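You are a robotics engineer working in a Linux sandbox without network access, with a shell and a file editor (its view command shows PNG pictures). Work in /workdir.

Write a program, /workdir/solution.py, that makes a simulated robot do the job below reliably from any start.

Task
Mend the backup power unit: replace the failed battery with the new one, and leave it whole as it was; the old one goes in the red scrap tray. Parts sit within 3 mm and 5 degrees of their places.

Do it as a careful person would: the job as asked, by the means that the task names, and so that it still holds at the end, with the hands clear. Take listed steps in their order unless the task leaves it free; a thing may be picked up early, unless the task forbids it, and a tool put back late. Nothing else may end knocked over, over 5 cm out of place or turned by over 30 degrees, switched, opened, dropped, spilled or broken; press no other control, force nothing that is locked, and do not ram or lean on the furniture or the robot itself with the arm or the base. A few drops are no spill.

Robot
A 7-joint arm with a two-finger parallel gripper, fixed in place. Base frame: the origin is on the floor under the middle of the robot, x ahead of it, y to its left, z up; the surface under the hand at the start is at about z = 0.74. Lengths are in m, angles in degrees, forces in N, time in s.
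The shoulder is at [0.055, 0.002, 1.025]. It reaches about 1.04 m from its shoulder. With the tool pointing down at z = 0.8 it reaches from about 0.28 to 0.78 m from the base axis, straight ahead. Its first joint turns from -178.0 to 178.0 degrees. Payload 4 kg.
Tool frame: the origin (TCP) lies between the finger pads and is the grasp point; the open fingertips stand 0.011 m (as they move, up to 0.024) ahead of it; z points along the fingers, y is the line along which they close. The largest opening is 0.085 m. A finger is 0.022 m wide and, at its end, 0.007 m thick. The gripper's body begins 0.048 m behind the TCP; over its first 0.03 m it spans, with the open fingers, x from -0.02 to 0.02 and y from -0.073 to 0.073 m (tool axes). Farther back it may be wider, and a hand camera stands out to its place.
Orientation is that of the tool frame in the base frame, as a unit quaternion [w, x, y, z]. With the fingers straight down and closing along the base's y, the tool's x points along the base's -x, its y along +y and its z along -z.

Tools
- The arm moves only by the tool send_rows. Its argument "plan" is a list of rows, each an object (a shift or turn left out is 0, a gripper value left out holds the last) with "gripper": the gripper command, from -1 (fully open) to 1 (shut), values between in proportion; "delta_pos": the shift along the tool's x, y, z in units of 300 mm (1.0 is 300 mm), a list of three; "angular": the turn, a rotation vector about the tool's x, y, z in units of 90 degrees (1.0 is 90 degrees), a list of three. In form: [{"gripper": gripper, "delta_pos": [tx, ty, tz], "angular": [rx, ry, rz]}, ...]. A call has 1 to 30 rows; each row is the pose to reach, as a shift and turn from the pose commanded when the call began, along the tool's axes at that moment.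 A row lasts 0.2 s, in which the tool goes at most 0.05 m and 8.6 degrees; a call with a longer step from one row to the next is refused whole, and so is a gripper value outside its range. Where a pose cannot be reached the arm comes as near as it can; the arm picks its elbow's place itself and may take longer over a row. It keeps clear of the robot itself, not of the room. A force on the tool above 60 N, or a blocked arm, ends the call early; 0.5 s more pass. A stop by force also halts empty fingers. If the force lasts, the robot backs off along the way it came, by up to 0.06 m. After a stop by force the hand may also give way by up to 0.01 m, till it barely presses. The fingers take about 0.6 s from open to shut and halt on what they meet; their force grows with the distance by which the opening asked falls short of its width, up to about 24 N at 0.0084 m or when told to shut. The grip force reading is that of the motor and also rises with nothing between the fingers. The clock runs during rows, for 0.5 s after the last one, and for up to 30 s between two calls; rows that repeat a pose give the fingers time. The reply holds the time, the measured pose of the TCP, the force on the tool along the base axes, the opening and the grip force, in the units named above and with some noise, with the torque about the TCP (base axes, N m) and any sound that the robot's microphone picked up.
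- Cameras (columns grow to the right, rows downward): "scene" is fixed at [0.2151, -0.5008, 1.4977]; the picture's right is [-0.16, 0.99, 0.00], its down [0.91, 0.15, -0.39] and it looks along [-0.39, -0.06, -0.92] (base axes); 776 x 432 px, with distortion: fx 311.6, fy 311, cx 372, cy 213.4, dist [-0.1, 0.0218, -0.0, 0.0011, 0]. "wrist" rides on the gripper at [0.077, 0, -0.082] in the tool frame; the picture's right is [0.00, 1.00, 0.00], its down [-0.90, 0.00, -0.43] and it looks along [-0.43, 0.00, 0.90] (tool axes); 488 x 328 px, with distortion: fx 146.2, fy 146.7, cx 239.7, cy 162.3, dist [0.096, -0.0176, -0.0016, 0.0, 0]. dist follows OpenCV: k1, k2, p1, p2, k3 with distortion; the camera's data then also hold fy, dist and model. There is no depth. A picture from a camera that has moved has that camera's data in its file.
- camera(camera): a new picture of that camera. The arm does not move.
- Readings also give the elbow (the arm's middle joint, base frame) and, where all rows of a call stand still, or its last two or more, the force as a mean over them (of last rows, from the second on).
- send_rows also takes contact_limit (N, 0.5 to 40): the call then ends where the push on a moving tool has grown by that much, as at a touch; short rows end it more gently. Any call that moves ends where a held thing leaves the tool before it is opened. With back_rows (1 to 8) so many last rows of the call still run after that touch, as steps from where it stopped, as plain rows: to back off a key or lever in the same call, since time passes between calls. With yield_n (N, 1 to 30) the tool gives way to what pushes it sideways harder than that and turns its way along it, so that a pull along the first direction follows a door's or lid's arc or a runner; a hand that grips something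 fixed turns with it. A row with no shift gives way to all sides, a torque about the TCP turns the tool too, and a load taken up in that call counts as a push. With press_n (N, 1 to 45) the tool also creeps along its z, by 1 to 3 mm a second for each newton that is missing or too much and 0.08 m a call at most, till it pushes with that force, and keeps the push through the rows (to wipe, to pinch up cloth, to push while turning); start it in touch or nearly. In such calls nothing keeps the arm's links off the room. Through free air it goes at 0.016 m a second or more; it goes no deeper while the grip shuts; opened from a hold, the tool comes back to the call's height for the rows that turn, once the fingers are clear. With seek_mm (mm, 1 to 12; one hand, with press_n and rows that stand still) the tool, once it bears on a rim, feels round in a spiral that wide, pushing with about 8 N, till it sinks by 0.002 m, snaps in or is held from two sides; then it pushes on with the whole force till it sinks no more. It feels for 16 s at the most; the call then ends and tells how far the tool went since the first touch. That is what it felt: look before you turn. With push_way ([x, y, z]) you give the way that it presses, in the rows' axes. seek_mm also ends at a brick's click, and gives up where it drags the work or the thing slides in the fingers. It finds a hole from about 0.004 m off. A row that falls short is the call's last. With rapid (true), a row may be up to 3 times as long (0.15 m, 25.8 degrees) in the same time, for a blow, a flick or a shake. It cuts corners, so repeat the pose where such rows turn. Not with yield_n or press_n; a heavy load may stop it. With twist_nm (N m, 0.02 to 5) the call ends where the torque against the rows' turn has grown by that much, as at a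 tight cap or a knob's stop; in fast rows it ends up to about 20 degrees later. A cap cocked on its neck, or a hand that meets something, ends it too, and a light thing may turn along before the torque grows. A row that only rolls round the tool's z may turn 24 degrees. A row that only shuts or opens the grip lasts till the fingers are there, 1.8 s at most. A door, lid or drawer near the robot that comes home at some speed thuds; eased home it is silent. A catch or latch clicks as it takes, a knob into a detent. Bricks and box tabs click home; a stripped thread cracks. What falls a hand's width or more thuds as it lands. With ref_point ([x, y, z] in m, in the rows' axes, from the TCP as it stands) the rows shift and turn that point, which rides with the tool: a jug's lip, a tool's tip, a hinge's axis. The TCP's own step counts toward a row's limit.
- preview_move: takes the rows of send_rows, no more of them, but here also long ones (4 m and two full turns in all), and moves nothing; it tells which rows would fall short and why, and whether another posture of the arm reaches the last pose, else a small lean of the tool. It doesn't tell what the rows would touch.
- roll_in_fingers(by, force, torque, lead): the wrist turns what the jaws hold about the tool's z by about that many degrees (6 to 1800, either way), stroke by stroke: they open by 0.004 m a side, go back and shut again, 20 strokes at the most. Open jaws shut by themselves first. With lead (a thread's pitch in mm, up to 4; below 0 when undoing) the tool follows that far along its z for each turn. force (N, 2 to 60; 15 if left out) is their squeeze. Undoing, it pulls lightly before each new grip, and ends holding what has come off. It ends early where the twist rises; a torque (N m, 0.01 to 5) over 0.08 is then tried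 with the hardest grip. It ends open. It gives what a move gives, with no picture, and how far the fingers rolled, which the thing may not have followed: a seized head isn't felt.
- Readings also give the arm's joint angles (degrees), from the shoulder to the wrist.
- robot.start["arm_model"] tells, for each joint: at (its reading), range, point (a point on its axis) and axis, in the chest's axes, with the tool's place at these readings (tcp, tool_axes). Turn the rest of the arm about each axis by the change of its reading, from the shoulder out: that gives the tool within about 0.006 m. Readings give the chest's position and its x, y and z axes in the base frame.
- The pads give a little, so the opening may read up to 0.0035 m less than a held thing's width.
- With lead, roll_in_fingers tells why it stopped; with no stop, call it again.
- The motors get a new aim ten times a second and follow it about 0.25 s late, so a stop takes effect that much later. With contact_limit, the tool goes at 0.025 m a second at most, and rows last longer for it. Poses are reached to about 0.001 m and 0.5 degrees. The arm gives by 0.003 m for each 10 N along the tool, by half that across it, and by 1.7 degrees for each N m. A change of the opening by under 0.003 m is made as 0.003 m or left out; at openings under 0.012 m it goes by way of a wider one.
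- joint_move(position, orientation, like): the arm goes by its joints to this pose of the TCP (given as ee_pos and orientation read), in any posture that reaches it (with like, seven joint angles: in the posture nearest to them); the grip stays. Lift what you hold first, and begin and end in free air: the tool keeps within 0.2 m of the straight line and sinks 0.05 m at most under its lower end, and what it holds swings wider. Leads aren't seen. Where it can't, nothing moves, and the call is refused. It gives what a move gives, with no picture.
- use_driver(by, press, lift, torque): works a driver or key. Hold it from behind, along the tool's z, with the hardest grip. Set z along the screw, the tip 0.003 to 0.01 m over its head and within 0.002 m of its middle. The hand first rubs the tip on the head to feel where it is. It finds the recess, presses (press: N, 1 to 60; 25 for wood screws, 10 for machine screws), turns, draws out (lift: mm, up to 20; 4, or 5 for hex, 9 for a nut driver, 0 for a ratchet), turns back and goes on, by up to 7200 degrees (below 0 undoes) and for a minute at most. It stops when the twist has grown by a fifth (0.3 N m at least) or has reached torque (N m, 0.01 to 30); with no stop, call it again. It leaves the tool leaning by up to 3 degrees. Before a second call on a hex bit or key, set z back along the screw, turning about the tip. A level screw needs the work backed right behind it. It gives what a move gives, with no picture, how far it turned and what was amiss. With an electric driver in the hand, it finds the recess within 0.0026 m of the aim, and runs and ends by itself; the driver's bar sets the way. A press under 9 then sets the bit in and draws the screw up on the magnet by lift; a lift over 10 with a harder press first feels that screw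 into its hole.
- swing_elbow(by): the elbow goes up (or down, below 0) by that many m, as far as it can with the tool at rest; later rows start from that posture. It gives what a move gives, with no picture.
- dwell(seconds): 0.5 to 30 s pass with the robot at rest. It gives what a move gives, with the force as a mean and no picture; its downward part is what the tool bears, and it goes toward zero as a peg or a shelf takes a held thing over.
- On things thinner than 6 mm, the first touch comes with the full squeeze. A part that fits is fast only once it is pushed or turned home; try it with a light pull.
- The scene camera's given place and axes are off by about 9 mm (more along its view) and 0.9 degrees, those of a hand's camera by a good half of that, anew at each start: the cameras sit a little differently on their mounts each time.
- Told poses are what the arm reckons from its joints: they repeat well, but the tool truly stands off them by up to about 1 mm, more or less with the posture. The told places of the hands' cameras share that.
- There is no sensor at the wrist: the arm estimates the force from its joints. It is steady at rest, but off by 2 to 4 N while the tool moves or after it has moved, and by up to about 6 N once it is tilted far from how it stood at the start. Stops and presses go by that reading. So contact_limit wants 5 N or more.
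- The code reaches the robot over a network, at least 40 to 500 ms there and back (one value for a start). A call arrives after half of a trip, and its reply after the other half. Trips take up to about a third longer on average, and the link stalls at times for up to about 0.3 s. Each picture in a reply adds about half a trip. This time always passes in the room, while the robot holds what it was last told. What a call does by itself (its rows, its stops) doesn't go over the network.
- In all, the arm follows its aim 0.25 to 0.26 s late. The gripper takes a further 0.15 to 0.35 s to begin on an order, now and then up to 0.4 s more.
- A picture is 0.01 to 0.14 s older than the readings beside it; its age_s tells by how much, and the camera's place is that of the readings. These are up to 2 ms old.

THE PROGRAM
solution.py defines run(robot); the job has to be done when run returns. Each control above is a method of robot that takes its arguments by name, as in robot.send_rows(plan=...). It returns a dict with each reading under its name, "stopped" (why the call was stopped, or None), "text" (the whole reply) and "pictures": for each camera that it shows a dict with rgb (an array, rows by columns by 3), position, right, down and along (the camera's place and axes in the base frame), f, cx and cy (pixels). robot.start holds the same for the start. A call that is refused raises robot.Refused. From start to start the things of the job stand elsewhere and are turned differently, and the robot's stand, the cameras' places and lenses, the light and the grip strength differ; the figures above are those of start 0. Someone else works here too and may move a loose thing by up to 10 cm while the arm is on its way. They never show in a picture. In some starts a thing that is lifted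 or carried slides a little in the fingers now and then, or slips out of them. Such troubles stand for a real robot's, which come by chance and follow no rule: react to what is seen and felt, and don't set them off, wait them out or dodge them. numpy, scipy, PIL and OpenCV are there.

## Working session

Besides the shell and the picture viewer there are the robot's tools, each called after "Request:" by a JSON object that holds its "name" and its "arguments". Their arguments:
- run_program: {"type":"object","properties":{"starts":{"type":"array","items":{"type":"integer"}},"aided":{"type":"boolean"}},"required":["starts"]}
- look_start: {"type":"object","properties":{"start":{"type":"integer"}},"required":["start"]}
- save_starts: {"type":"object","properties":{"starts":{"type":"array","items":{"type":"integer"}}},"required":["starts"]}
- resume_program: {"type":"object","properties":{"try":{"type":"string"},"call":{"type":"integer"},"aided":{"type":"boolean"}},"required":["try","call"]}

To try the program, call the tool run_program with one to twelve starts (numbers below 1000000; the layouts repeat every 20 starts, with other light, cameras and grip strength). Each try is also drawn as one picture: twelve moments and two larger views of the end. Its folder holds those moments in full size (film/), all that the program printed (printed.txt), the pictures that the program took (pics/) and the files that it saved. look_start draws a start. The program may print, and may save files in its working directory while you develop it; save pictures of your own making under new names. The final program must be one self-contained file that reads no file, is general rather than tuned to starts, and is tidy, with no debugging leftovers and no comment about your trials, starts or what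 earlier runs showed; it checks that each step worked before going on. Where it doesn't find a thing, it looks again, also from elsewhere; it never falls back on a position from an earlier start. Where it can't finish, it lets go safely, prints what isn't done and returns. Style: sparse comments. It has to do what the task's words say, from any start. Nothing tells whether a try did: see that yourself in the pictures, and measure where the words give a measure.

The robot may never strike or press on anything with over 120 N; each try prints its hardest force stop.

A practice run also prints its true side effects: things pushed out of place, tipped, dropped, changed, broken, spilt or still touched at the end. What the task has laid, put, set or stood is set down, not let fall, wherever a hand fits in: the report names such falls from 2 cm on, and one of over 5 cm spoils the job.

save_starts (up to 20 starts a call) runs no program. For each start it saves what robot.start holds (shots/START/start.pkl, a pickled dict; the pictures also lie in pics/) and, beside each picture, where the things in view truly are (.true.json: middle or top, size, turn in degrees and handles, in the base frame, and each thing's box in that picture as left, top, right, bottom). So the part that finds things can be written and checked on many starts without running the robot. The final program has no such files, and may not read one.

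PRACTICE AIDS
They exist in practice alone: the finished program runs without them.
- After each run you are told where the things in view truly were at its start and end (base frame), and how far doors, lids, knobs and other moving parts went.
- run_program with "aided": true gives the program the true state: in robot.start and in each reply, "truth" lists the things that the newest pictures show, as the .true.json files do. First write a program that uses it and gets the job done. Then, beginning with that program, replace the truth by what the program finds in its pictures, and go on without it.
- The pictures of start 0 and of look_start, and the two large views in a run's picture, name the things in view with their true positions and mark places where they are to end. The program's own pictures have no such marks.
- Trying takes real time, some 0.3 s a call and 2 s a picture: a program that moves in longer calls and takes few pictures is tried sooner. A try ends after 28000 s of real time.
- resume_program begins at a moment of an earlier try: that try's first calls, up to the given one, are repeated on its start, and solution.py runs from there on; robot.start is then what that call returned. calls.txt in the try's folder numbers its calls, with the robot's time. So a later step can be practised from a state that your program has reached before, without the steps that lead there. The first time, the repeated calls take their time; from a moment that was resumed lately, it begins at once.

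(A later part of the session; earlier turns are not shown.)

Request:
{"name": "run_program", "arguments": {"starts": [0,2,3,5,6,7,9,10,11,12,13,15], "aided": true}}

```text
start 0: the program ran to its end; ended at 145 s after 77 calls; force stops 0; side effects: none; picture: runs/020_start0/film.png
truly, at the start (base frame, m): new battery middle [-0.012, -0.455, 0.772], turned 95.0 degrees; battery cover middle [0.099, -0.535, 0.83], turned -180.0 degrees; red scrap tray top [0.352, -0.535, 0.75], turned 0.0 degrees
truly, at the end (base frame, m): new battery middle [-0.053, -0.542, 0.794], turned 89.0 degrees; battery link plug middle [0.12, -0.529, 0.816], turned 167.0 degrees; battery cover middle [0.079, -0.452, 0.797], turned 178.0 degrees; failed battery middle [0.098, -0.535, 0.778], turned -180.0 degrees; red scrap tray top [0.352, -0.535, 0.75], turned 0.0 degrees; backup power unit middle [0.137, -0.535, 0.784], turned -180.0 degrees; green job board middle [0.12, -0.495, 0.743], turned -180.0 degrees; red scrap tray middle [0.352, -0.535, 0.758], turned -180.0 degrees; backup power leaflet middle [0.183, -0.848, 0.873], turned 173.0 degrees

start 2: the program ran to its end; ended at 120 s after 65 calls; force stops 0; side effects: none; picture: runs/020_start2/film.png
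truly, at the start (base frame, m): new battery middle [0.243, -0.381, 0.772], turned 25.0 degrees; battery cover middle [0.448, -0.308, 0.83], turned -135.0 degrees; red scrap tray top [0.627, -0.129, 0.75], turned 45.0 degrees; red scrap tray middle [0.627, -0.129, 0.758], turned -135.0 degrees
truly, at the end (base frame, m): new battery middle [0.299, -0.389, 0.772], turned 109.0 degrees; battery link plug middle [0.458, -0.289, 0.815], turned -45.0 degrees; battery cover middle [0.373, -0.242, 0.789], turned -135.0 degrees; failed battery middle [0.448, -0.309, 0.778], turned -135.0 degrees; red scrap tray top [0.627, -0.129, 0.75], turned 45.0 degrees; green job board middle [0.435, -0.265, 0.743], turned -135.0 degrees; backup power unit middle [0.476, -0.281, 0.784], turned -135.0 degrees; backup power leaflet middle [0.692, -0.414, 0.873], turned -139.0 degrees; red scrap tray middle [0.627, -0.129, 0.758], turned -135.0 degrees
Traceback (most recent call last):
  File "solution.py", line 1251, in run
    _run(_Robot(robot))
    ~~~~^^^^^^^^^^^^^^^
  File "solution.py", line 1291, in _run
    drop(NEW, job.home_place, (rng.uniform(-0.11, -0.072), rng.uniform(-0.02, 0.02)), rng.uniform(-40, 40))
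    ~~~~^^^^^^^^^^^^^^^^^^^^^^^^^^^^^^^^^^^^^^^^^^^^^^^^^^^^^^^^^^^^^^^^^^^^^^^^^^^^^^^^^^^^^^^^^^^^^^^^^^^
  File "solution.py", line 1264, in drop
    job.travel(T)
    ~~~~~~~~~~^^^
  File "solution.py", line 974, in travel
    self.arm.go(T, 0.03 if self.held else 0.045, gap)
    ~~~~~~~~~~~^^^^^^^^^^^^^^^^^^^^^^^^^^^^^^^^^^^^^^
  File "solution.py", line 620, in go
    self.move(goal, step, gap)
    ~~~~~~~~~^^^^^^^^^^^^^^^^^
  File "solution.py", line 613, in move
    if not (self.send(plan + plan[-1:], T, **options) and near(self.aim, T, 0.02, 5)):
            ~~~~~~~~~^^^^^^^^^^^^^^^^^^^^^^^^^^^^^^^^
  File "solution.py", line 547, in send
    raise Lost('it left the fingers')
<run_path>.Lost: it left the fingers

start 3: the program ran to its end; ended at 111 s after 67 calls; force stops 0; side effects: none; picture: runs/020_start3/film.png
truly, at the start (base frame, m): new battery middle [0.291, -0.332, 0.772], turned -75.0 degrees; battery cover middle [0.413, -0.273, 0.83], turned -135.0 degrees; red scrap tray top [0.592, -0.094, 0.75], turned 45.0 degrees; backup power unit middle [0.44, -0.246, 0.784], turned -135.0 degrees; green job board middle [0.399, -0.23, 0.743], turned -135.0 degrees; red scrap tray middle [0.592, -0.094, 0.758], turned -135.0 degrees; backup power leaflet middle [0.721, -0.409, 0.873], turned -124.0 degrees
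truly, at the end (base frame, m): new battery middle [0.378, -0.418, 0.767], turned 136.0 degrees; battery link plug middle [0.413, -0.266, 0.816], turned 57.0 degrees; battery cover middle [0.345, -0.149, 0.76], turned -135.0 degrees; failed battery middle [0.412, -0.274, 0.778], turned -135.0 degrees; red scrap tray top [0.592, -0.094, 0.75], turned 45.0 degrees; backup power unit middle [0.44, -0.246, 0.784], turned -135.0 degrees; green job board middle [0.399, -0.23, 0.743], turned -135.0 degrees; red scrap tray middle [0.592, -0.094, 0.758], turned -135.0 degrees; backup power leaflet middle [0.721, -0.409, 0.873], turned -124.0 degrees

start 5: the program ran to its end; ended at 131 s after 69 calls; force stops 0; side effects: none; picture: runs/020_start5/film.png
truly, at the start (base frame, m): new battery middle [0.25, -0.424, 0.772], turned -111.0 degrees; battery cover middle [0.448, -0.308, 0.83], turned -135.0 degrees; red scrap tray top [0.627, -0.129, 0.75], turned 45.0 degrees; green job board middle [0.435, -0.265, 0.743], turned -135.0 degrees; backup power unit middle [0.476, -0.281, 0.784], turned -135.0 degrees
truly, at the end (base frame, m): new battery middle [0.315, -0.472, 0.772], turned 61.0 degrees; battery link plug middle [0.452, -0.284, 0.824], turned 135.0 degrees; battery cover middle [0.352, -0.215, 0.76], turned -135.0 degrees; failed battery middle [0.448, -0.309, 0.778], turned -135.0 degrees; red scrap tray top [0.627, -0.129, 0.75], turned 45.0 degrees; backup power unit middle [0.476, -0.281, 0.784], turned -135.0 degrees; green job board middle [0.435, -0.265, 0.743], turned -135.0 degrees; red scrap tray middle [0.627, -0.129, 0.758], turned -135.0 degrees; backup power leaflet middle [0.753, -0.408, 0.873], turned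 -142.0 degrees

start 6: the program ran to its end; ended at 144 s after 76 calls; force stops 0; side effects: none; picture: runs/020_start6/film.png
truly, at the start (base frame, m): new battery middle [0.025, -0.527, 0.772], turned -45.0 degrees; battery cover middle [0.199, -0.485, 0.83], turned -180.0 degrees; red scrap tray top [0.452, -0.485, 0.75], turned 0.0 degrees; backup power unit middle [0.238, -0.485, 0.784], turned -180.0 degrees; green job board middle [0.22, -0.445, 0.743], turned -180.0 degrees; red scrap tray middle [0.452, -0.485, 0.758], turned -180.0 degrees
truly, at the end (base frame, m): new battery middle [0.075, -0.503, 0.794], turned 21.0 degrees; battery link plug middle [0.23, -0.485, 0.816], turned 170.0 degrees; battery cover middle [0.2, -0.35, 0.76], turned 180.0 degrees; failed battery middle [0.198, -0.485, 0.778], turned 180.0 degrees; red scrap tray top [0.452, -0.485, 0.75], turned 0.0 degrees; backup power unit middle [0.237, -0.485, 0.784], turned 180.0 degrees; green job board middle [0.22, -0.445, 0.743], turned 180.0 degrees; backup power leaflet middle [0.28, -0.781, 0.873], turned 171.0 degrees; red scrap tray middle [0.452, -0.485, 0.758], turned 180.0 degrees

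start 7: the program ran to its end; ended at 128 s after 68 calls; force stops 0; side effects: none; picture: runs/020_start7/film.png
truly, at the start (base frame, m): new battery middle [0.353, -0.429, 0.772], turned 92.0 degrees; battery cover middle [0.448, -0.308, 0.83], turned -135.0 degrees; red scrap tray top [0.627, -0.13, 0.75], turned 45.0 degrees; backup power unit middle [0.475, -0.281, 0.784], turned -135.0 degrees; green job board middle [0.435, -0.265, 0.743], turned -135.0 degrees; red scrap tray middle [0.627, -0.13, 0.758], turned -135.0 degrees
truly, at the end (base frame, m): new battery middle [0.292, -0.44, 0.772], turned 41.0 degrees; battery link plug middle [0.445, -0.305, 0.815], turned -101.0 degrees; battery cover middle [0.352, -0.214, 0.76], turned -135.0 degrees; failed battery middle [0.448, -0.309, 0.778], turned -135.0 degrees; red scrap tray top [0.627, -0.13, 0.75], turned 45.0 degrees; backup power unit middle [0.475, -0.281, 0.784], turned -135.0 degrees; green job board middle [0.435, -0.265, 0.743], turned -135.0 degrees; red scrap tray middle [0.627, -0.13, 0.758], turned -135.0 degrees; backup power leaflet middle [0.744, -0.436, 0.873], turned -137.0 degrees

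start 9: the program ran to its end; ended at 150 s after 82 calls; force stops 0; side effects: none; picture: runs/020_start9/film.png
truly, at the start (base frame, m): new battery middle [0.247, -0.417, 0.772], turned 77.0 degrees; battery cover middle [0.448, -0.308, 0.83], turned -135.0 degrees; red scrap tray top [0.627, -0.13, 0.75], turned 45.0 degrees; red scrap tray middle [0.627, -0.13, 0.758], turned -135.0 degrees; backup power unit middle [0.475, -0.281, 0.784], turned -135.0 degrees; green job board middle [0.435, -0.265, 0.743], turned -135.0 degrees
truly, at the end (base frame, m): new battery middle [0.355, -0.423, 0.794], turned 135.0 degrees; battery link plug middle [0.459, -0.282, 0.815], turned -135.0 degrees; battery cover middle [0.392, -0.231, 0.793], turned -134.0 degrees; failed battery middle [0.448, -0.309, 0.778], turned -135.0 degrees; red scrap tray top [0.627, -0.13, 0.75], turned 45.0 degrees; backup power unit middle [0.475, -0.281, 0.784], turned -135.0 degrees; green job board middle [0.435, -0.265, 0.743], turned -135.0 degrees; backup power leaflet middle [0.648, -0.498, 0.873], turned -141.0 degrees; red scrap tray middle [0.627, -0.13, 0.758], turned -135.0 degrees

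start 10: the program ran to its end; ended at 100 s after 59 calls; force stops 0; side effects: none; picture: runs/020_start10/film.png
truly, at the start (base frame, m): new battery middle [0.341, -0.513, 0.772], turned 97.0 degrees; battery cover middle [0.484, -0.414, 0.83], turned -135.0 degrees; red scrap tray top [0.663, -0.236, 0.75], turned 45.0 degrees; green job board middle [0.47, -0.371, 0.743], turned -135.0 degrees; backup power unit middle [0.511, -0.387, 0.784], turned -135.0 degrees
truly, at the end (base frame, m): new battery middle [0.282, -0.571, 0.772], turned 96.0 degrees; battery link plug middle [0.501, -0.397, 0.815], turned -45.0 degrees; battery cover middle [0.41, -0.353, 0.792], turned -135.0 degrees; failed battery middle [0.483, -0.415, 0.778], turned -135.0 degrees; red scrap tray top [0.663, -0.236, 0.75], turned 45.0 degrees; green job board middle [0.47, -0.371, 0.743], turned -135.0 degrees; backup power unit middle [0.511, -0.387, 0.784], turned -135.0 degrees; backup power leaflet middle [0.74, -0.507, 0.873], turned -134.0 degrees; red scrap tray middle [0.663, -0.236, 0.758], turned -135.0 degrees
Traceback (most recent call last):
  File "solution.py", line 1251, in run
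    _run(_Robot(robot))
    ~~~~^^^^^^^^^^^^^^^
  File "solution.py", line 1291, in _run
    drop(NEW, job.home_place, (rng.uniform(-0.11, -0.072), rng.uniform(-0.02, 0.02)), rng.uniform(-40, 40))
    ~~~~^^^^^^^^^^^^^^^^^^^^^^^^^^^^^^^^^^^^^^^^^^^^^^^^^^^^^^^^^^^^^^^^^^^^^^^^^^^^^^^^^^^^^^^^^^^^^^^^^^^
  File "solution.py", line 1262, in drop
    job.pick(part, places)
    ~~~~~~~~^^^^^^^^^^^^^^
  File "solution.py", line 1221, in g
    print('==', name, getattr(a[0], 'name', '') if a else ''); return f(self, *a, **k)
                                                                      ~^^^^^^^^^^^^^^^
  File "solution.py", line 1005, in pick
    raise Trouble(f'the {part.name} is not where the hand came down')
<run_path>.Trouble: the new battery is not where the hand came down

start 11: the program ran to its end; ended at 138 s after 72 calls; force stops 0; side effects: none; picture: runs/020_start11/film.png
truly, at the start (base frame, m): new battery middle [0.33, -0.47, 0.772], turned -98.0 degrees; battery cover middle [0.484, -0.273, 0.83], turned -135.0 degrees; red scrap tray top [0.663, -0.094, 0.75], turned 45.0 degrees; backup power unit middle [0.511, -0.246, 0.784], turned -135.0 degrees; green job board middle [0.47, -0.23, 0.743], turned -135.0 degrees; backup power leaflet middle [0.638, -0.482, 0.873], turned -138.0 degrees
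truly, at the end (base frame, m): new battery middle [0.36, -0.352, 0.794], turned 135.0 degrees; battery link plug middle [0.482, -0.252, 0.825], turned -141.0 degrees; battery cover middle [0.389, -0.178, 0.76], turned -135.0 degrees; failed battery middle [0.483, -0.274, 0.778], turned -135.0 degrees; red scrap tray top [0.663, -0.094, 0.75], turned 45.0 degrees; backup power unit middle [0.511, -0.246, 0.784], turned -135.0 degrees; green job board middle [0.47, -0.23, 0.743], turned -135.0 degrees; backup power leaflet middle [0.638, -0.482, 0.873], turned -138.0 degrees; red scrap tray middle [0.663, -0.094, 0.758], turned -135.0 degrees

start 12: the program ran to its end; ended at 97 s after 57 calls; force stops 0; side effects: none; picture: runs/020_start12/film.png
truly, at the start (base frame, m): new battery middle [0.281, -0.429, 0.772], turned -142.0 degrees; battery cover middle [0.484, -0.273, 0.83], turned -135.0 degrees; red scrap tray top [0.663, -0.094, 0.75], turned 45.0 degrees; backup power unit middle [0.511, -0.246, 0.784], turned -135.0 degrees; red scrap tray middle [0.663, -0.094, 0.758], turned -135.0 degrees; green job board middle [0.47, -0.23, 0.743], turned -135.0 degrees
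truly, at the end (base frame, m): new battery middle [0.271, -0.337, 0.772], turned -139.0 degrees; battery link plug middle [0.519, -0.239, 0.806], turned -135.0 degrees; battery cover middle [0.388, -0.177, 0.76], turned -135.0 degrees; failed battery middle [0.483, -0.274, 0.778], turned -135.0 degrees; red scrap tray top [0.663, -0.094, 0.75], turned 45.0 degrees; green job board middle [0.47, -0.23, 0.743], turned -135.0 degrees; backup power unit middle [0.511, -0.246, 0.784], turned -135.0 degrees
Traceback (most recent call last):
  File "solution.py", line 1251, in run
    _run(_Robot(robot))
    ~~~~^^^^^^^^^^^^^^^
  File "solution.py", line 1291, in _run
    drop(NEW, job.home_place, (rng.uniform(-0.11, -0.072), rng.uniform(-0.02, 0.02)), rng.uniform(-40, 40))
    ~~~~^^^^^^^^^^^^^^^^^^^^^^^^^^^^^^^^^^^^^^^^^^^^^^^^^^^^^^^^^^^^^^^^^^^^^^^^^^^^^^^^^^^^^^^^^^^^^^^^^^^
  File "solution.py", line 1262, in drop
    job.pick(part, places)
    ~~~~~~~~^^^^^^^^^^^^^^
  File "solution.py", line 1221, in g
    print('==', name, getattr(a[0], 'name', '') if a else ''); return f(self, *a, **k)
                                                                      ~^^^^^^^^^^^^^^^
  File "solution.py", line 1005, in pick
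    raise Trouble(f'the {part.name} is not where the hand came down')
<run_path>.Trouble: the new battery is not where the hand came down

start 13: the program ran to its end; ended at 136 s after 77 calls; force stops 0; side effects: none; picture: runs/020_start13/film.png
truly, at the start (base frame, m): new battery middle [0.377, -0.493, 0.772], turned 91.0 degrees; battery cover middle [0.448, -0.379, 0.83], turned -135.0 degrees; red scrap tray top [0.627, -0.2, 0.75], turned 45.0 degrees; red scrap tray middle [0.627, -0.2, 0.758], turned -135.0 degrees; backup power unit middle [0.475, -0.352, 0.784], turned -135.0 degrees; green job board middle [0.435, -0.336, 0.743], turned -135.0 degrees
truly, at the end (base frame, m): new battery middle [0.291, -0.506, 0.772], turned 45.0 degrees; battery link plug middle [0.444, -0.371, 0.815], turned -89.0 degrees; battery cover middle [0.398, -0.307, 0.796], turned -135.0 degrees; failed battery middle [0.448, -0.38, 0.778], turned -135.0 degrees; red scrap tray top [0.627, -0.2, 0.75], turned 45.0 degrees; backup power unit middle [0.475, -0.352, 0.784], turned -135.0 degrees; green job board middle [0.435, -0.336, 0.743], turned -135.0 degrees; backup power leaflet middle [0.608, -0.588, 0.873], turned -139.0 degrees; red scrap tray middle [0.627, -0.2, 0.758], turned -135.0 degrees

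start 15: the program ran to its end; ended at 113 s after 58 calls; force stops 0; side effects: ups battery is still touched; picture: runs/020_start15/film.png
truly, at the start (base frame, m): new battery middle [0.378, -0.525, 0.772], turned -17.0 degrees; battery cover middle [0.484, -0.344, 0.83], turned -135.0 degrees; red scrap tray top [0.663, -0.165, 0.75], turned 45.0 degrees; red scrap tray middle [0.663, -0.165, 0.758], turned -135.0 degrees; backup power unit middle [0.511, -0.317, 0.784], turned -135.0 degrees
truly, at the end (base frame, m): new battery middle [0.406, -0.472, 0.772], turned -20.0 degrees; battery link plug middle [0.5, -0.318, 0.816], turned -118.0 degrees; battery cover middle [0.417, -0.299, 0.797], turned -131.0 degrees; failed battery middle [0.483, -0.344, 0.778], turned -135.0 degrees; red scrap tray top [0.663, -0.165, 0.75], turned 45.0 degrees; green job board middle [0.47, -0.301, 0.743], turned -135.0 degrees; backup power unit middle [0.511, -0.317, 0.784], turned -135.0 degrees; backup power leaflet middle [0.806, -0.46, 0.873], turned -141.0 degrees
Traceback (most recent call last):
  File "solution.py", line 1251, in run
    _run(_Robot(robot))
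    ~~~~^^^^^^^^^^^^^^^
  File "solution.py", line 1291, in _run
    drop(NEW, job.home_place, (rng.uniform(-0.11, -0.072), rng.uniform(-0.02, 0.02)), rng.uniform(-40, 40))
    ~~~~^^^^^^^^^^^^^^^^^^^^^^^^^^^^^^^^^^^^^^^^^^^^^^^^^^^^^^^^^^^^^^^^^^^^^^^^^^^^^^^^^^^^^^^^^^^^^^^^^^^
  File "solution.py", line 1262, in drop
    job.pick(part, places)
    ~~~~~~~~^^^^^^^^^^^^^^
  File "solution.py", line 1221, in g
    print('==', name, getattr(a[0], 'name', '') if a else ''); return f(self, *a, **k)
                                                                      ~^^^^^^^^^^^^^^^
  File "solution.py", line 1005, in pick
    raise Trouble(f'the {part.name} is not where the hand came down')
<run_path>.Trouble: the new battery is not where the hand came down
```

```bash
cd /workdir/runs; grep CASE 020_*/log.txt | cut -c1-120
```

```text
020_start0/log.txt:CASE cover 7 (-20.1 83.7 51.0 y178.0 t0.0) tilt 69
020_start0/log.txt:CASE link plug 14 (21.3 6.7 70.0 y-103.1 t0.0) tilt 1
020_start0/log.txt:CASE new battery 21 (-151.7 -6.0 48.0 y-91.1 t0.0) tilt 90
020_start10/log.txt:CASE cover 7 (-7.6 95.6 46.0 y-179.9 t0.0) tilt 53
020_start10/log.txt:CASE link plug 14 (25.1 -0.0 69.0 y0.1 t0.0) tilt 90
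020_start11/log.txt:CASE link plug 14 (13.2 16.2 79.0 y-95.9 t0.0) tilt 16
020_start11/log.txt:CASE new battery 21 (-143.8 31.5 48.0 y-89.9 t0.0) tilt 90
020_start12/log.txt:CASE link plug 14 (48.0 -2.3 60.0 y-89.6 t0.0) tilt 16
020_start13/log.txt:CASE cover 7 (16.1 88.5 50.0 y179.1 t0.0) tilt 63
020_start13/log.txt:CASE link plug 14 (3.8 11.1 69.0 y-50.9 t0.0) tilt 90
020_start13/log.txt:CASE new battery 21 (-199.9 23.6 26.0 y-179.9 t0.0) tilt 180
020_start15/log.txt:CASE cover 7 (-15.7 79.0 51.0 y-176.1 t0.0) tilt 67
020_start15/log.txt:CASE link plug 14 (29.4 6.9 70.0 y-73.1 t0.0) tilt 0
020_start2/log.txt:CASE cover 7 (-6.6 101.1 43.0 y-179.9 t0.0) tilt 44
020_start2/log.txt:CASE link plug 14 (20.6 6.9 69.0 y-0.1 t0.0) tilt 90
020_start3/log.txt:CASE link plug 12 (3.1 5.2 70.0 y101.7 t0.0) tilt 179
020_start3/log.txt:CASE new battery 19 (-128.1 -76.9 21.0 y-89.3 t0.0) tilt 90
020_start5/log.txt:CASE link plug 12 (21.2 15.3 78.0 y179.6 t0.0) tilt 86
020_start5/log.txt:CASE new battery 19 (-208.9 -19.0 26.0 y-164.4 t0.0) tilt 180
020_start6/log.txt:CASE link plug 14 (31.8 0.6 70.0 y-99.5 t0.0) tilt 0
020_start6/log.txt:CASE new battery 21 (-123.1 -18.7 48.0 y-158.5 t0.0) tilt 90
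020_start7/log.txt:CASE link plug 12 (0.7 4.5 69.0 y-76.3 t0.0) tilt 90
020_start7/log.txt:CASE new battery 19 (-202.9 18.1 26.0 y175.7 t0.0) tilt 180
020_start9/log.txt:CASE cover 9 (14.5 94.6 47.0 y-179.1 t0.0) tilt 55
020_start9/log.txt:CASE link plug 16 (25.7 11.2 69.0 y-93.2 t0.0) tilt 0
020_start9/log.txt:CASE new battery 23 (-146.9 -13.5 48.0 y-90.2 t0.0) tilt 90
```

```bash
cd /workdir/dev; ls; wc -l p1_head.py p2_vision.py p3_arm.py p4_job.py; cat mk.sh; cat p1_head.py
```

```text
bench.py
bench2.py
cal1.npy
chk.py
dv.py
harness.py
lib0.py
mk.sh
mkB.sh
mkC.sh
mont.py
p1_head.py
p1_head.v1
p1_head.v2
p1_head.v3
p2_vision.py
p2_vision.v1
p2_vision.v3
p3_arm.py
p3_arm.v2
p3_arm.v3
p4_job.py
p4_job.v1
p4_job.v2
p4_job.v3
scenA.py
scenB.py
scenC.py
scenD.py
sol.py
sol.v3
stats.sh
t1.py
t10.py
t11.py
t12.py
t13.py
t14.py
t15.py
t16.py
t17.py
t18.py
t19.py
t2.py
t3.py
t4.py
t5.py
t6.py
t7.py
t8.py
t9.py
v0.py
vis.py
  280 p1_head.py
  228 p2_vision.py
  162 p3_arm.py
  483 p4_job.py
 1153 total
#!/bin/bash
cd /workdir/dev
cat p1_head.py p2_vision.py > vis.py
if [ -f p3_arm.py ]; then cat p1_head.py p2_vision.py p3_arm.py p4_job.py > sol.py; fi
if [ "$1" = final ]; then cp sol.py ../solution.py; elif [ "$1" = dev ]; then cat sol.py harness.py > ../solution.py; fi
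"""Replace the failed battery of the backup power unit.

Cover off, link plug out, failed battery into the scrap tray, new battery in, plug and cover back.
Things are found by colour and measured by fitting their edges in the wrist camera's pictures.
Poses are 4 x 4 matrices in the base frame; lengths are in m, angles in degrees.
"""
import collections
import copy
import functools
import itertools

import cv2
import numpy as np
from scipy.ndimage import gaussian_filter1d, map_coordinates
from scipy.spatial.transform import Rotation

MAT_Z = 0.746
MAT_RGB = np.array([122.0, 157.0, 135.0])
MAX_GAP = 0.085


class Trouble(Exception):
    """A step did not work; it may be tried again."""


class Lost(Trouble):
    """The held part has left the fingers."""


class GiveUp(Exception):
    """The job can't go on."""


# ---------------------------------------------------------------- poses

def pose(p=(0, 0, 0), yaw=0.0, pitch=0.0, roll=0.0):
    T = np.eye(4)
    T[:3, :3] = Rotation.from_euler('ZYX', [yaw, pitch, roll], degrees=True).as_matrix()
    T[:3, 3] = p
    return T


def twist(d):
    T = np.eye(4)
    T[:3, :3] = cv2.Rodrigues(np.array(d[3:6], float))[0]
    T[:3, 3] = d[:3]
    return T


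def inv(T):
    return np.linalg.inv(T)


def apply(T, points):
    return np.asarray(points) @ T[:3, :3].T + T[:3, 3]


def shifted(T, dx=0.0, dy=0.0, dz=0.0):
    T = T.copy()
    T[:3, 3] += (dx, dy, dz)
    return T


def at_height(T, z):
    return shifted(T, dz=z - T[2, 3])


def wrap(angle):
    return (angle + 180) % 360 - 180


def yaw_of(T):
    return np.degrees(np.arctan2(T[1, 0] + T[0, 1] * -np.sign(T[2, 2]), T[0, 0] + T[1, 1] * np.sign(T[2, 2])))


def tilt_of(T):
    return np.degrees(np.arccos(np.clip(T[2, 2], -1, 1)))


def roll_of(T):
    return np.degrees(np.arctan2(T[2, 1], T[2, 2]))


def level(T):
    return pose(T[:3, 3], np.degrees(np.arctan2(T[1, 0], T[0, 0])))


def apart(A, B):
    """Distance and angle between two poses."""
    turn = Rotation.from_matrix(A[:3, :3].T @ B[:3, :3]).magnitude()
    return np.linalg.norm(A[:3, 3] - B[:3, 3]), np.degrees(turn)


def near(A, B, distance, angle):
    return bool(np.all(np.less(apart(A, B), (distance, angle))))


def tool_down(p, yaw, lean=0.0):
    return pose(p, yaw) @ pose(roll=180) @ pose(pitch=lean)


def corners(centre, half):
    return np.array(centre) + np.array(list(itertools.product((-1, 1), repeat=3))) * half


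# ---------------------------------------------------------------- models of the things

# Colour mixes that are higher inside an outline than outside it.
BRIGHT = np.array([0.4, 0.2, 0.4])
GREEN = np.array([0.2, 0.8, 0.0])
WARM = np.array([0.7, 0.0, -0.7])
RED = np.array([0.8, -0.8, 0.0])
BLUE = np.array([-1.0, 0.0, 1.0])
SLATE = np.array([-0.25, -1.0, 1.2])


def edge(middle, along, length, face, side, mix, weight, flat, fillet=0.0):
    """Sample rows: point, direction, the two face normals, colour mix, weight, flatness, fillet."""
    s = np.linspace(-length, length, int(np.clip(length / 0.0006, 2, 4) + np.clip(length / 0.003 - 4, 0, 10)))
    rest = np.r_[along, face, side, mix, weight, flat, fillet]
    return np.c_[np.array(middle) + s[:, None] * along, np.tile(rest, (len(s), 1))]


def outline(centre, half, mix, weight=1.0, margin=0.003, sides=((0, 1), (0, -1), (1, 1), (1, -1))):
    """The edges of a flat rectangle that faces up."""
    axes = np.eye(3)
    return np.vstack([edge(centre + axes[k] * sign * half[k], axes[1 - k], half[1 - k] - margin,
                           axes[2], axes[k] * sign, mix, weight, 1) for k, sign in sides])


def silhouette(centre, half, mix, weight=1.0, margin=0.004, fillet=0.0):
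    """The edges of a box; each counts only where it bounds the box in the picture."""
    axes, rows = np.eye(3), []
    for k, a, b in itertools.product(range(3), (-1, 1), (-1, 1)):
        i, j = (k + 1) % 3, (k + 2) % 3
        if half[k] > margin:
            middle = centre + axes[i] * a * (half[i] - fillet) + axes[j] * b * (half[j] - fillet)
            rows.append(edge(middle, axes[k], half[k] - margin, axes[i] * a, axes[j] * b, mix, weight, 0, fillet))
    return np.vstack(rows)


class Model:
    """A thing in its own frame (z up): solid boxes, edges, and coloured patches as seen from above.

    A patch is (colour, weight, x, y, half x, half y); later patches cover earlier ones.
    """

    def __init__(self, name, boxes, edges, patches, patch_z, symmetric=False, topples=False):
        self.name, self.boxes, self.edges = name, np.array(boxes), np.vstack(edges)
        self.patches, self.patch_z, self.symmetric, self.topples = patches, patch_z, symmetric, topples
        self.points = np.vstack([corners(*box) for box in boxes])
        self.frame = np.vstack([silhouette(*box, BRIGHT, margin=0)[:, :3] for box in self.boxes])
        low, high = self.points.min(0), self.points.max(0)
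        self.bottom = low[2]
        self.face = outline(np.r_[(low + high)[:2] / 2, patch_z], (high - low) / 2, BRIGHT, margin=0)[:, :3]

    def distance(self, T, points):
        """The least distance of some points from the thing at T; below zero inside it."""
        d = abs(apply(inv(T), points)[:, None] - self.boxes[:, 0]) - self.boxes[:, 1]
        return np.min(np.linalg.norm(np.maximum(d, 0), axis=-1) + np.minimum(d.max(-1), 0))

    def crossed(self, eye, points, reach=np.inf):
        """Which rays from an eye through some points meet the thing within `reach` times their length; in its frame."""
        rays = (points - eye)[:, None] + 1e-12
        a, b = ((self.boxes[:, 0] + s * self.boxes[:, 1] - eye) / rays for s in (-1, 1))
        return np.any(np.minimum(a, b).max(-1) < np.minimum(np.maximum(a, b).min(-1), reach), axis=1)

    def lowest(self, T):
        return apply(T, self.points)[:, 2].min()

    def resting(self, T, z):
        return shifted(T, dz=z - self.lowest(T))


class Part(Model):
    """A thing that is handled.

    The jaws close along its y on `width`, from `slack` more, with their tips at `tip_z`. In the unit it sits at
    `home`, meets its seat `entry` above that, and snaps in if it has a `catch`.
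    """

    def __init__(self, name, width, slack, tip_z, home, entry, catch, **model):
        super().__init__(name, **model)
        self.width, self.slack, self.tip_z = width, slack, tip_z
        self.home, self.entry, self.catch = home, entry, catch


def battery(name, label_mix, label, terminals):
    top = 0.026
    edges = [outline((-0.015, 0, top), (0.029, 0.016), label_mix)]
    edges += [outline((0.032, y, top), (0.007, 0.006), mix, 0.6) for y, mix in terminals]
    patches = [('case', 1, 0, 0, 0.0485, 0.0215), (label, 1.5, -0.015, 0, 0.029, 0.016),
               ('pink', 0.7, 0.032, 0.012, 0.007, 0.006), ('blue', 0.7, 0.032, -0.012, 0.007, 0.006)]
    return Part(name, width=0.043, slack=0.010, tip_z=0.005, home=pose((-0.0003, 0, 0.032)), entry=0.022, catch=False,
                boxes=[((0, 0, 0), (0.0485, 0.0215, top))], edges=edges, patches=patches, patch_z=top)


def power_unit(closed):
    """The unit's frame lies on the mat under the middle of the battery bay, with x toward the outlets."""
    boxes = [((-0.066, 0, RIM / 2), (0.003, 0.056, RIM / 2)), ((0.1046, 0, RIM / 2), (0.0416, 0.056, RIM / 2)),
             ((0, 0, 0.003), (0.063, 0.048, 0.003))]
    case = silhouette((0.0386, 0, RIM / 2), (0.1075, 0.056, RIM / 2), BRIGHT, margin=0.01)
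    case = case[case[:, 2] > RIM - 1e-4]
    edges = [case[case[:, 0] > 0.072] if closed else case]
    patches = [('green', 0.5, 0.0386, 0, 0.15, 0.1), ('white', 1, 0.0386, 0, 0.1075, 0.056)]
    for s in (-1, 1):
        boxes += [((0, s * 0.052, RIM / 2), (0.063, 0.004, RIM / 2)),
                  ((0, s * 0.035, 0.014), (0.063, 0.0125, 0.014)), ((s * 0.056, 0, 0.014), (0.007, 0.048, 0.014)),
                  ((0.0313, s * 0.0315, 0.029), (0.008, 0.007, 0.029))]
        edges.append(outline((0.1053, s * 0.025, RIM + 0.0005), (0.024, 0.017), -BRIGHT, margin=0.005))
        patches.append(('dark', 0.5, 0.1053, s * 0.025, 0.024, 0.017))
    if closed:
        edges.append(silhouette((0, 0, RIM + 0.0015), (0.067, 0.052, 0.0015), SLATE - 0.3 * BRIGHT, margin=0.007))
        patches.append(('slate', 1, 0, 0, 0.067, 0.052))
    else:
        edges.append(outline((0, 0, RIM), (0.063, 0.048), -BRIGHT, 0.5, margin=0.006))
        patches.append((None, 0, 0, 0, 0.063, 0.048))
    return Model('power unit', boxes, edges, patches, RIM)


RIM = 0.076
UNIT, UNIT_CLOSED = power_unit(False), power_unit(True)
TRAY = Model('scrap tray',
             boxes=[((0, 0, 0.002), (0.075, 0.055, 0.002))]
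             + [((0, s * 0.052, 0.012), (0.075, 0.003, 0.012)) for s in (-1, 1)]
             + [((s * 0.072, 0, 0.012), (0.003, 0.055, 0.012)) for s in (-1, 1)],
             edges=[silhouette((0, 0, 0.012), (0.075, 0.055, 0.012), RED, margin=0.012, fillet=0.002)],
             patches=[('not red', 0.7, 0, 0, 0.09, 0.07), ('red', 1, 0, 0, 0.075, 0.055)],
             patch_z=0.022, symmetric=True)
COVER = Part('cover', width=0.016, slack=0.020, tip_z=-0.003, home=pose((0, 0, 0.084)), entry=0.006, catch=True,
             boxes=[((0, 0, -0.0065), (0.067, 0.052, 0.0015)), ((0, 0, -0.011), (0.062, 0.047, 0.003)),
                    ((0, 0, 0.0045), (0.032, 0.008, 0.0095))],
             edges=[silhouette((0, 0, -0.0065), (0.067, 0.052, 0.0015), SLATE, margin=0.007)],
             patches=[('not slate', 0.7, 0, 0, 0.08, 0.065), ('slate', 1, 0, 0, 0.067, 0.052)],
             patch_z=-0.005, symmetric=True)
PLUG_BOXES = [((0, 0, 0.00425), (0.0368, 0.011, 0.00725))] + [((s * 0.0313, 0, -0.00725), (0.004, 0.006, 0.00425)) for s in (-1, 1)]
PLUG = Part('link plug', width=0.022, slack=0.012, tip_z=-0.001, home=pose((0.0313, 0, 0.0615), yaw=-90),
            entry=0.0085, catch=True, boxes=PLUG_BOXES,
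            edges=[silhouette(*PLUG_BOXES[0], WARM, margin=0.003, fillet=0.0016)]
            + [silhouette(*leg, WARM, margin=0.002, fillet=0.0005) for leg in PLUG_BOXES[1:]],
            patches=[('not warm', 0.7, 0, 0, 0.048, 0.022), ('warm', 1, 0, 0, 0.037, 0.011)],
            patch_z=0.008, symmetric=True, topples=True)
OLD = battery('failed battery', WARM, 'warm', [(-0.012, BLUE)])
NEW = battery('new battery', GREEN, 'pale', [(0.012, RED), (-0.012, BLUE)])


def tip_ahead(gap):
    """How far the fingertips stand ahead of the TCP."""
    return np.sqrt(0.0575 ** 2 - (gap / 2 - 0.0057) ** 2) - 0.033


def hand_pieces(gap):
    """Convex pieces of the gripper in the tool frame."""
    g, t = gap / 2, tip_ahead(gap)
    profiles = [(0.011, [(g, t), (g + 0.0075, t), (g + 0.009, t - 0.0375), (g, t - 0.0375)]),
                (0.013, [(g + 0.001, t - 0.0375), (g + 0.009, t - 0.019), (g + 0.014, t - 0.034), (g + 0.001, t - 0.05)]),
                (0.013, [(g + 0.01, t - 0.035), (g + 0.02, t - 0.041), (g + 0.032, t - 0.047), (g + 0.032, t - 0.057),
                         (g + 0.001, t - 0.05)]),
                (0.0195, [(g + 0.001, t - 0.042), (g + 0.012, t - 0.039), (g + 0.014, t - 0.047), (0.02, -0.08),
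                          (0.007, -0.078)]),
                (0.012, [(g + 0.02, t - 0.05), (g + 0.032, t - 0.05), (0.068, -0.07), (0.068, -0.092), (0.03, -0.09)]),
                (0.02, [(0, -0.05), (0.015, -0.05), (0.03, -0.062), (0.04, -0.09), (0, -0.09)]),
                (0.037, [(0, -0.076), (0.022, -0.08), (0.03, -0.1), (0, -0.1)])]
    return [np.array([(a * half, s * y, z) for y, z in points for a in (-1, 1)])
            for half, points in profiles for s in (-1, 1)]


@functools.lru_cache
def hand_points(gap):
    """Points on the gripper, its camera and the wrist, for clearances."""
    points = [corners((0.075, 0, -0.092), (0.025, half, 0.02)) for half in (0.013, 0.04)]
    points += [apply(pose((0, 0, -back), yaw), [(0.052, 0, 0)]) for back in np.arange(0.11, 0.37, 0.03) for yaw in range(0, 360, 45)]
    for piece in hand_pieces(gap):
        ring = piece.reshape(-1, 2, 3)
        for s in (0, 1 / 3, 2 / 3):
            between = ring + s * (np.roll(ring, 1, axis=0) - ring)
            points += [between[:, 0], between[:, 1], between.mean(1)]
    return np.vstack(points)
```

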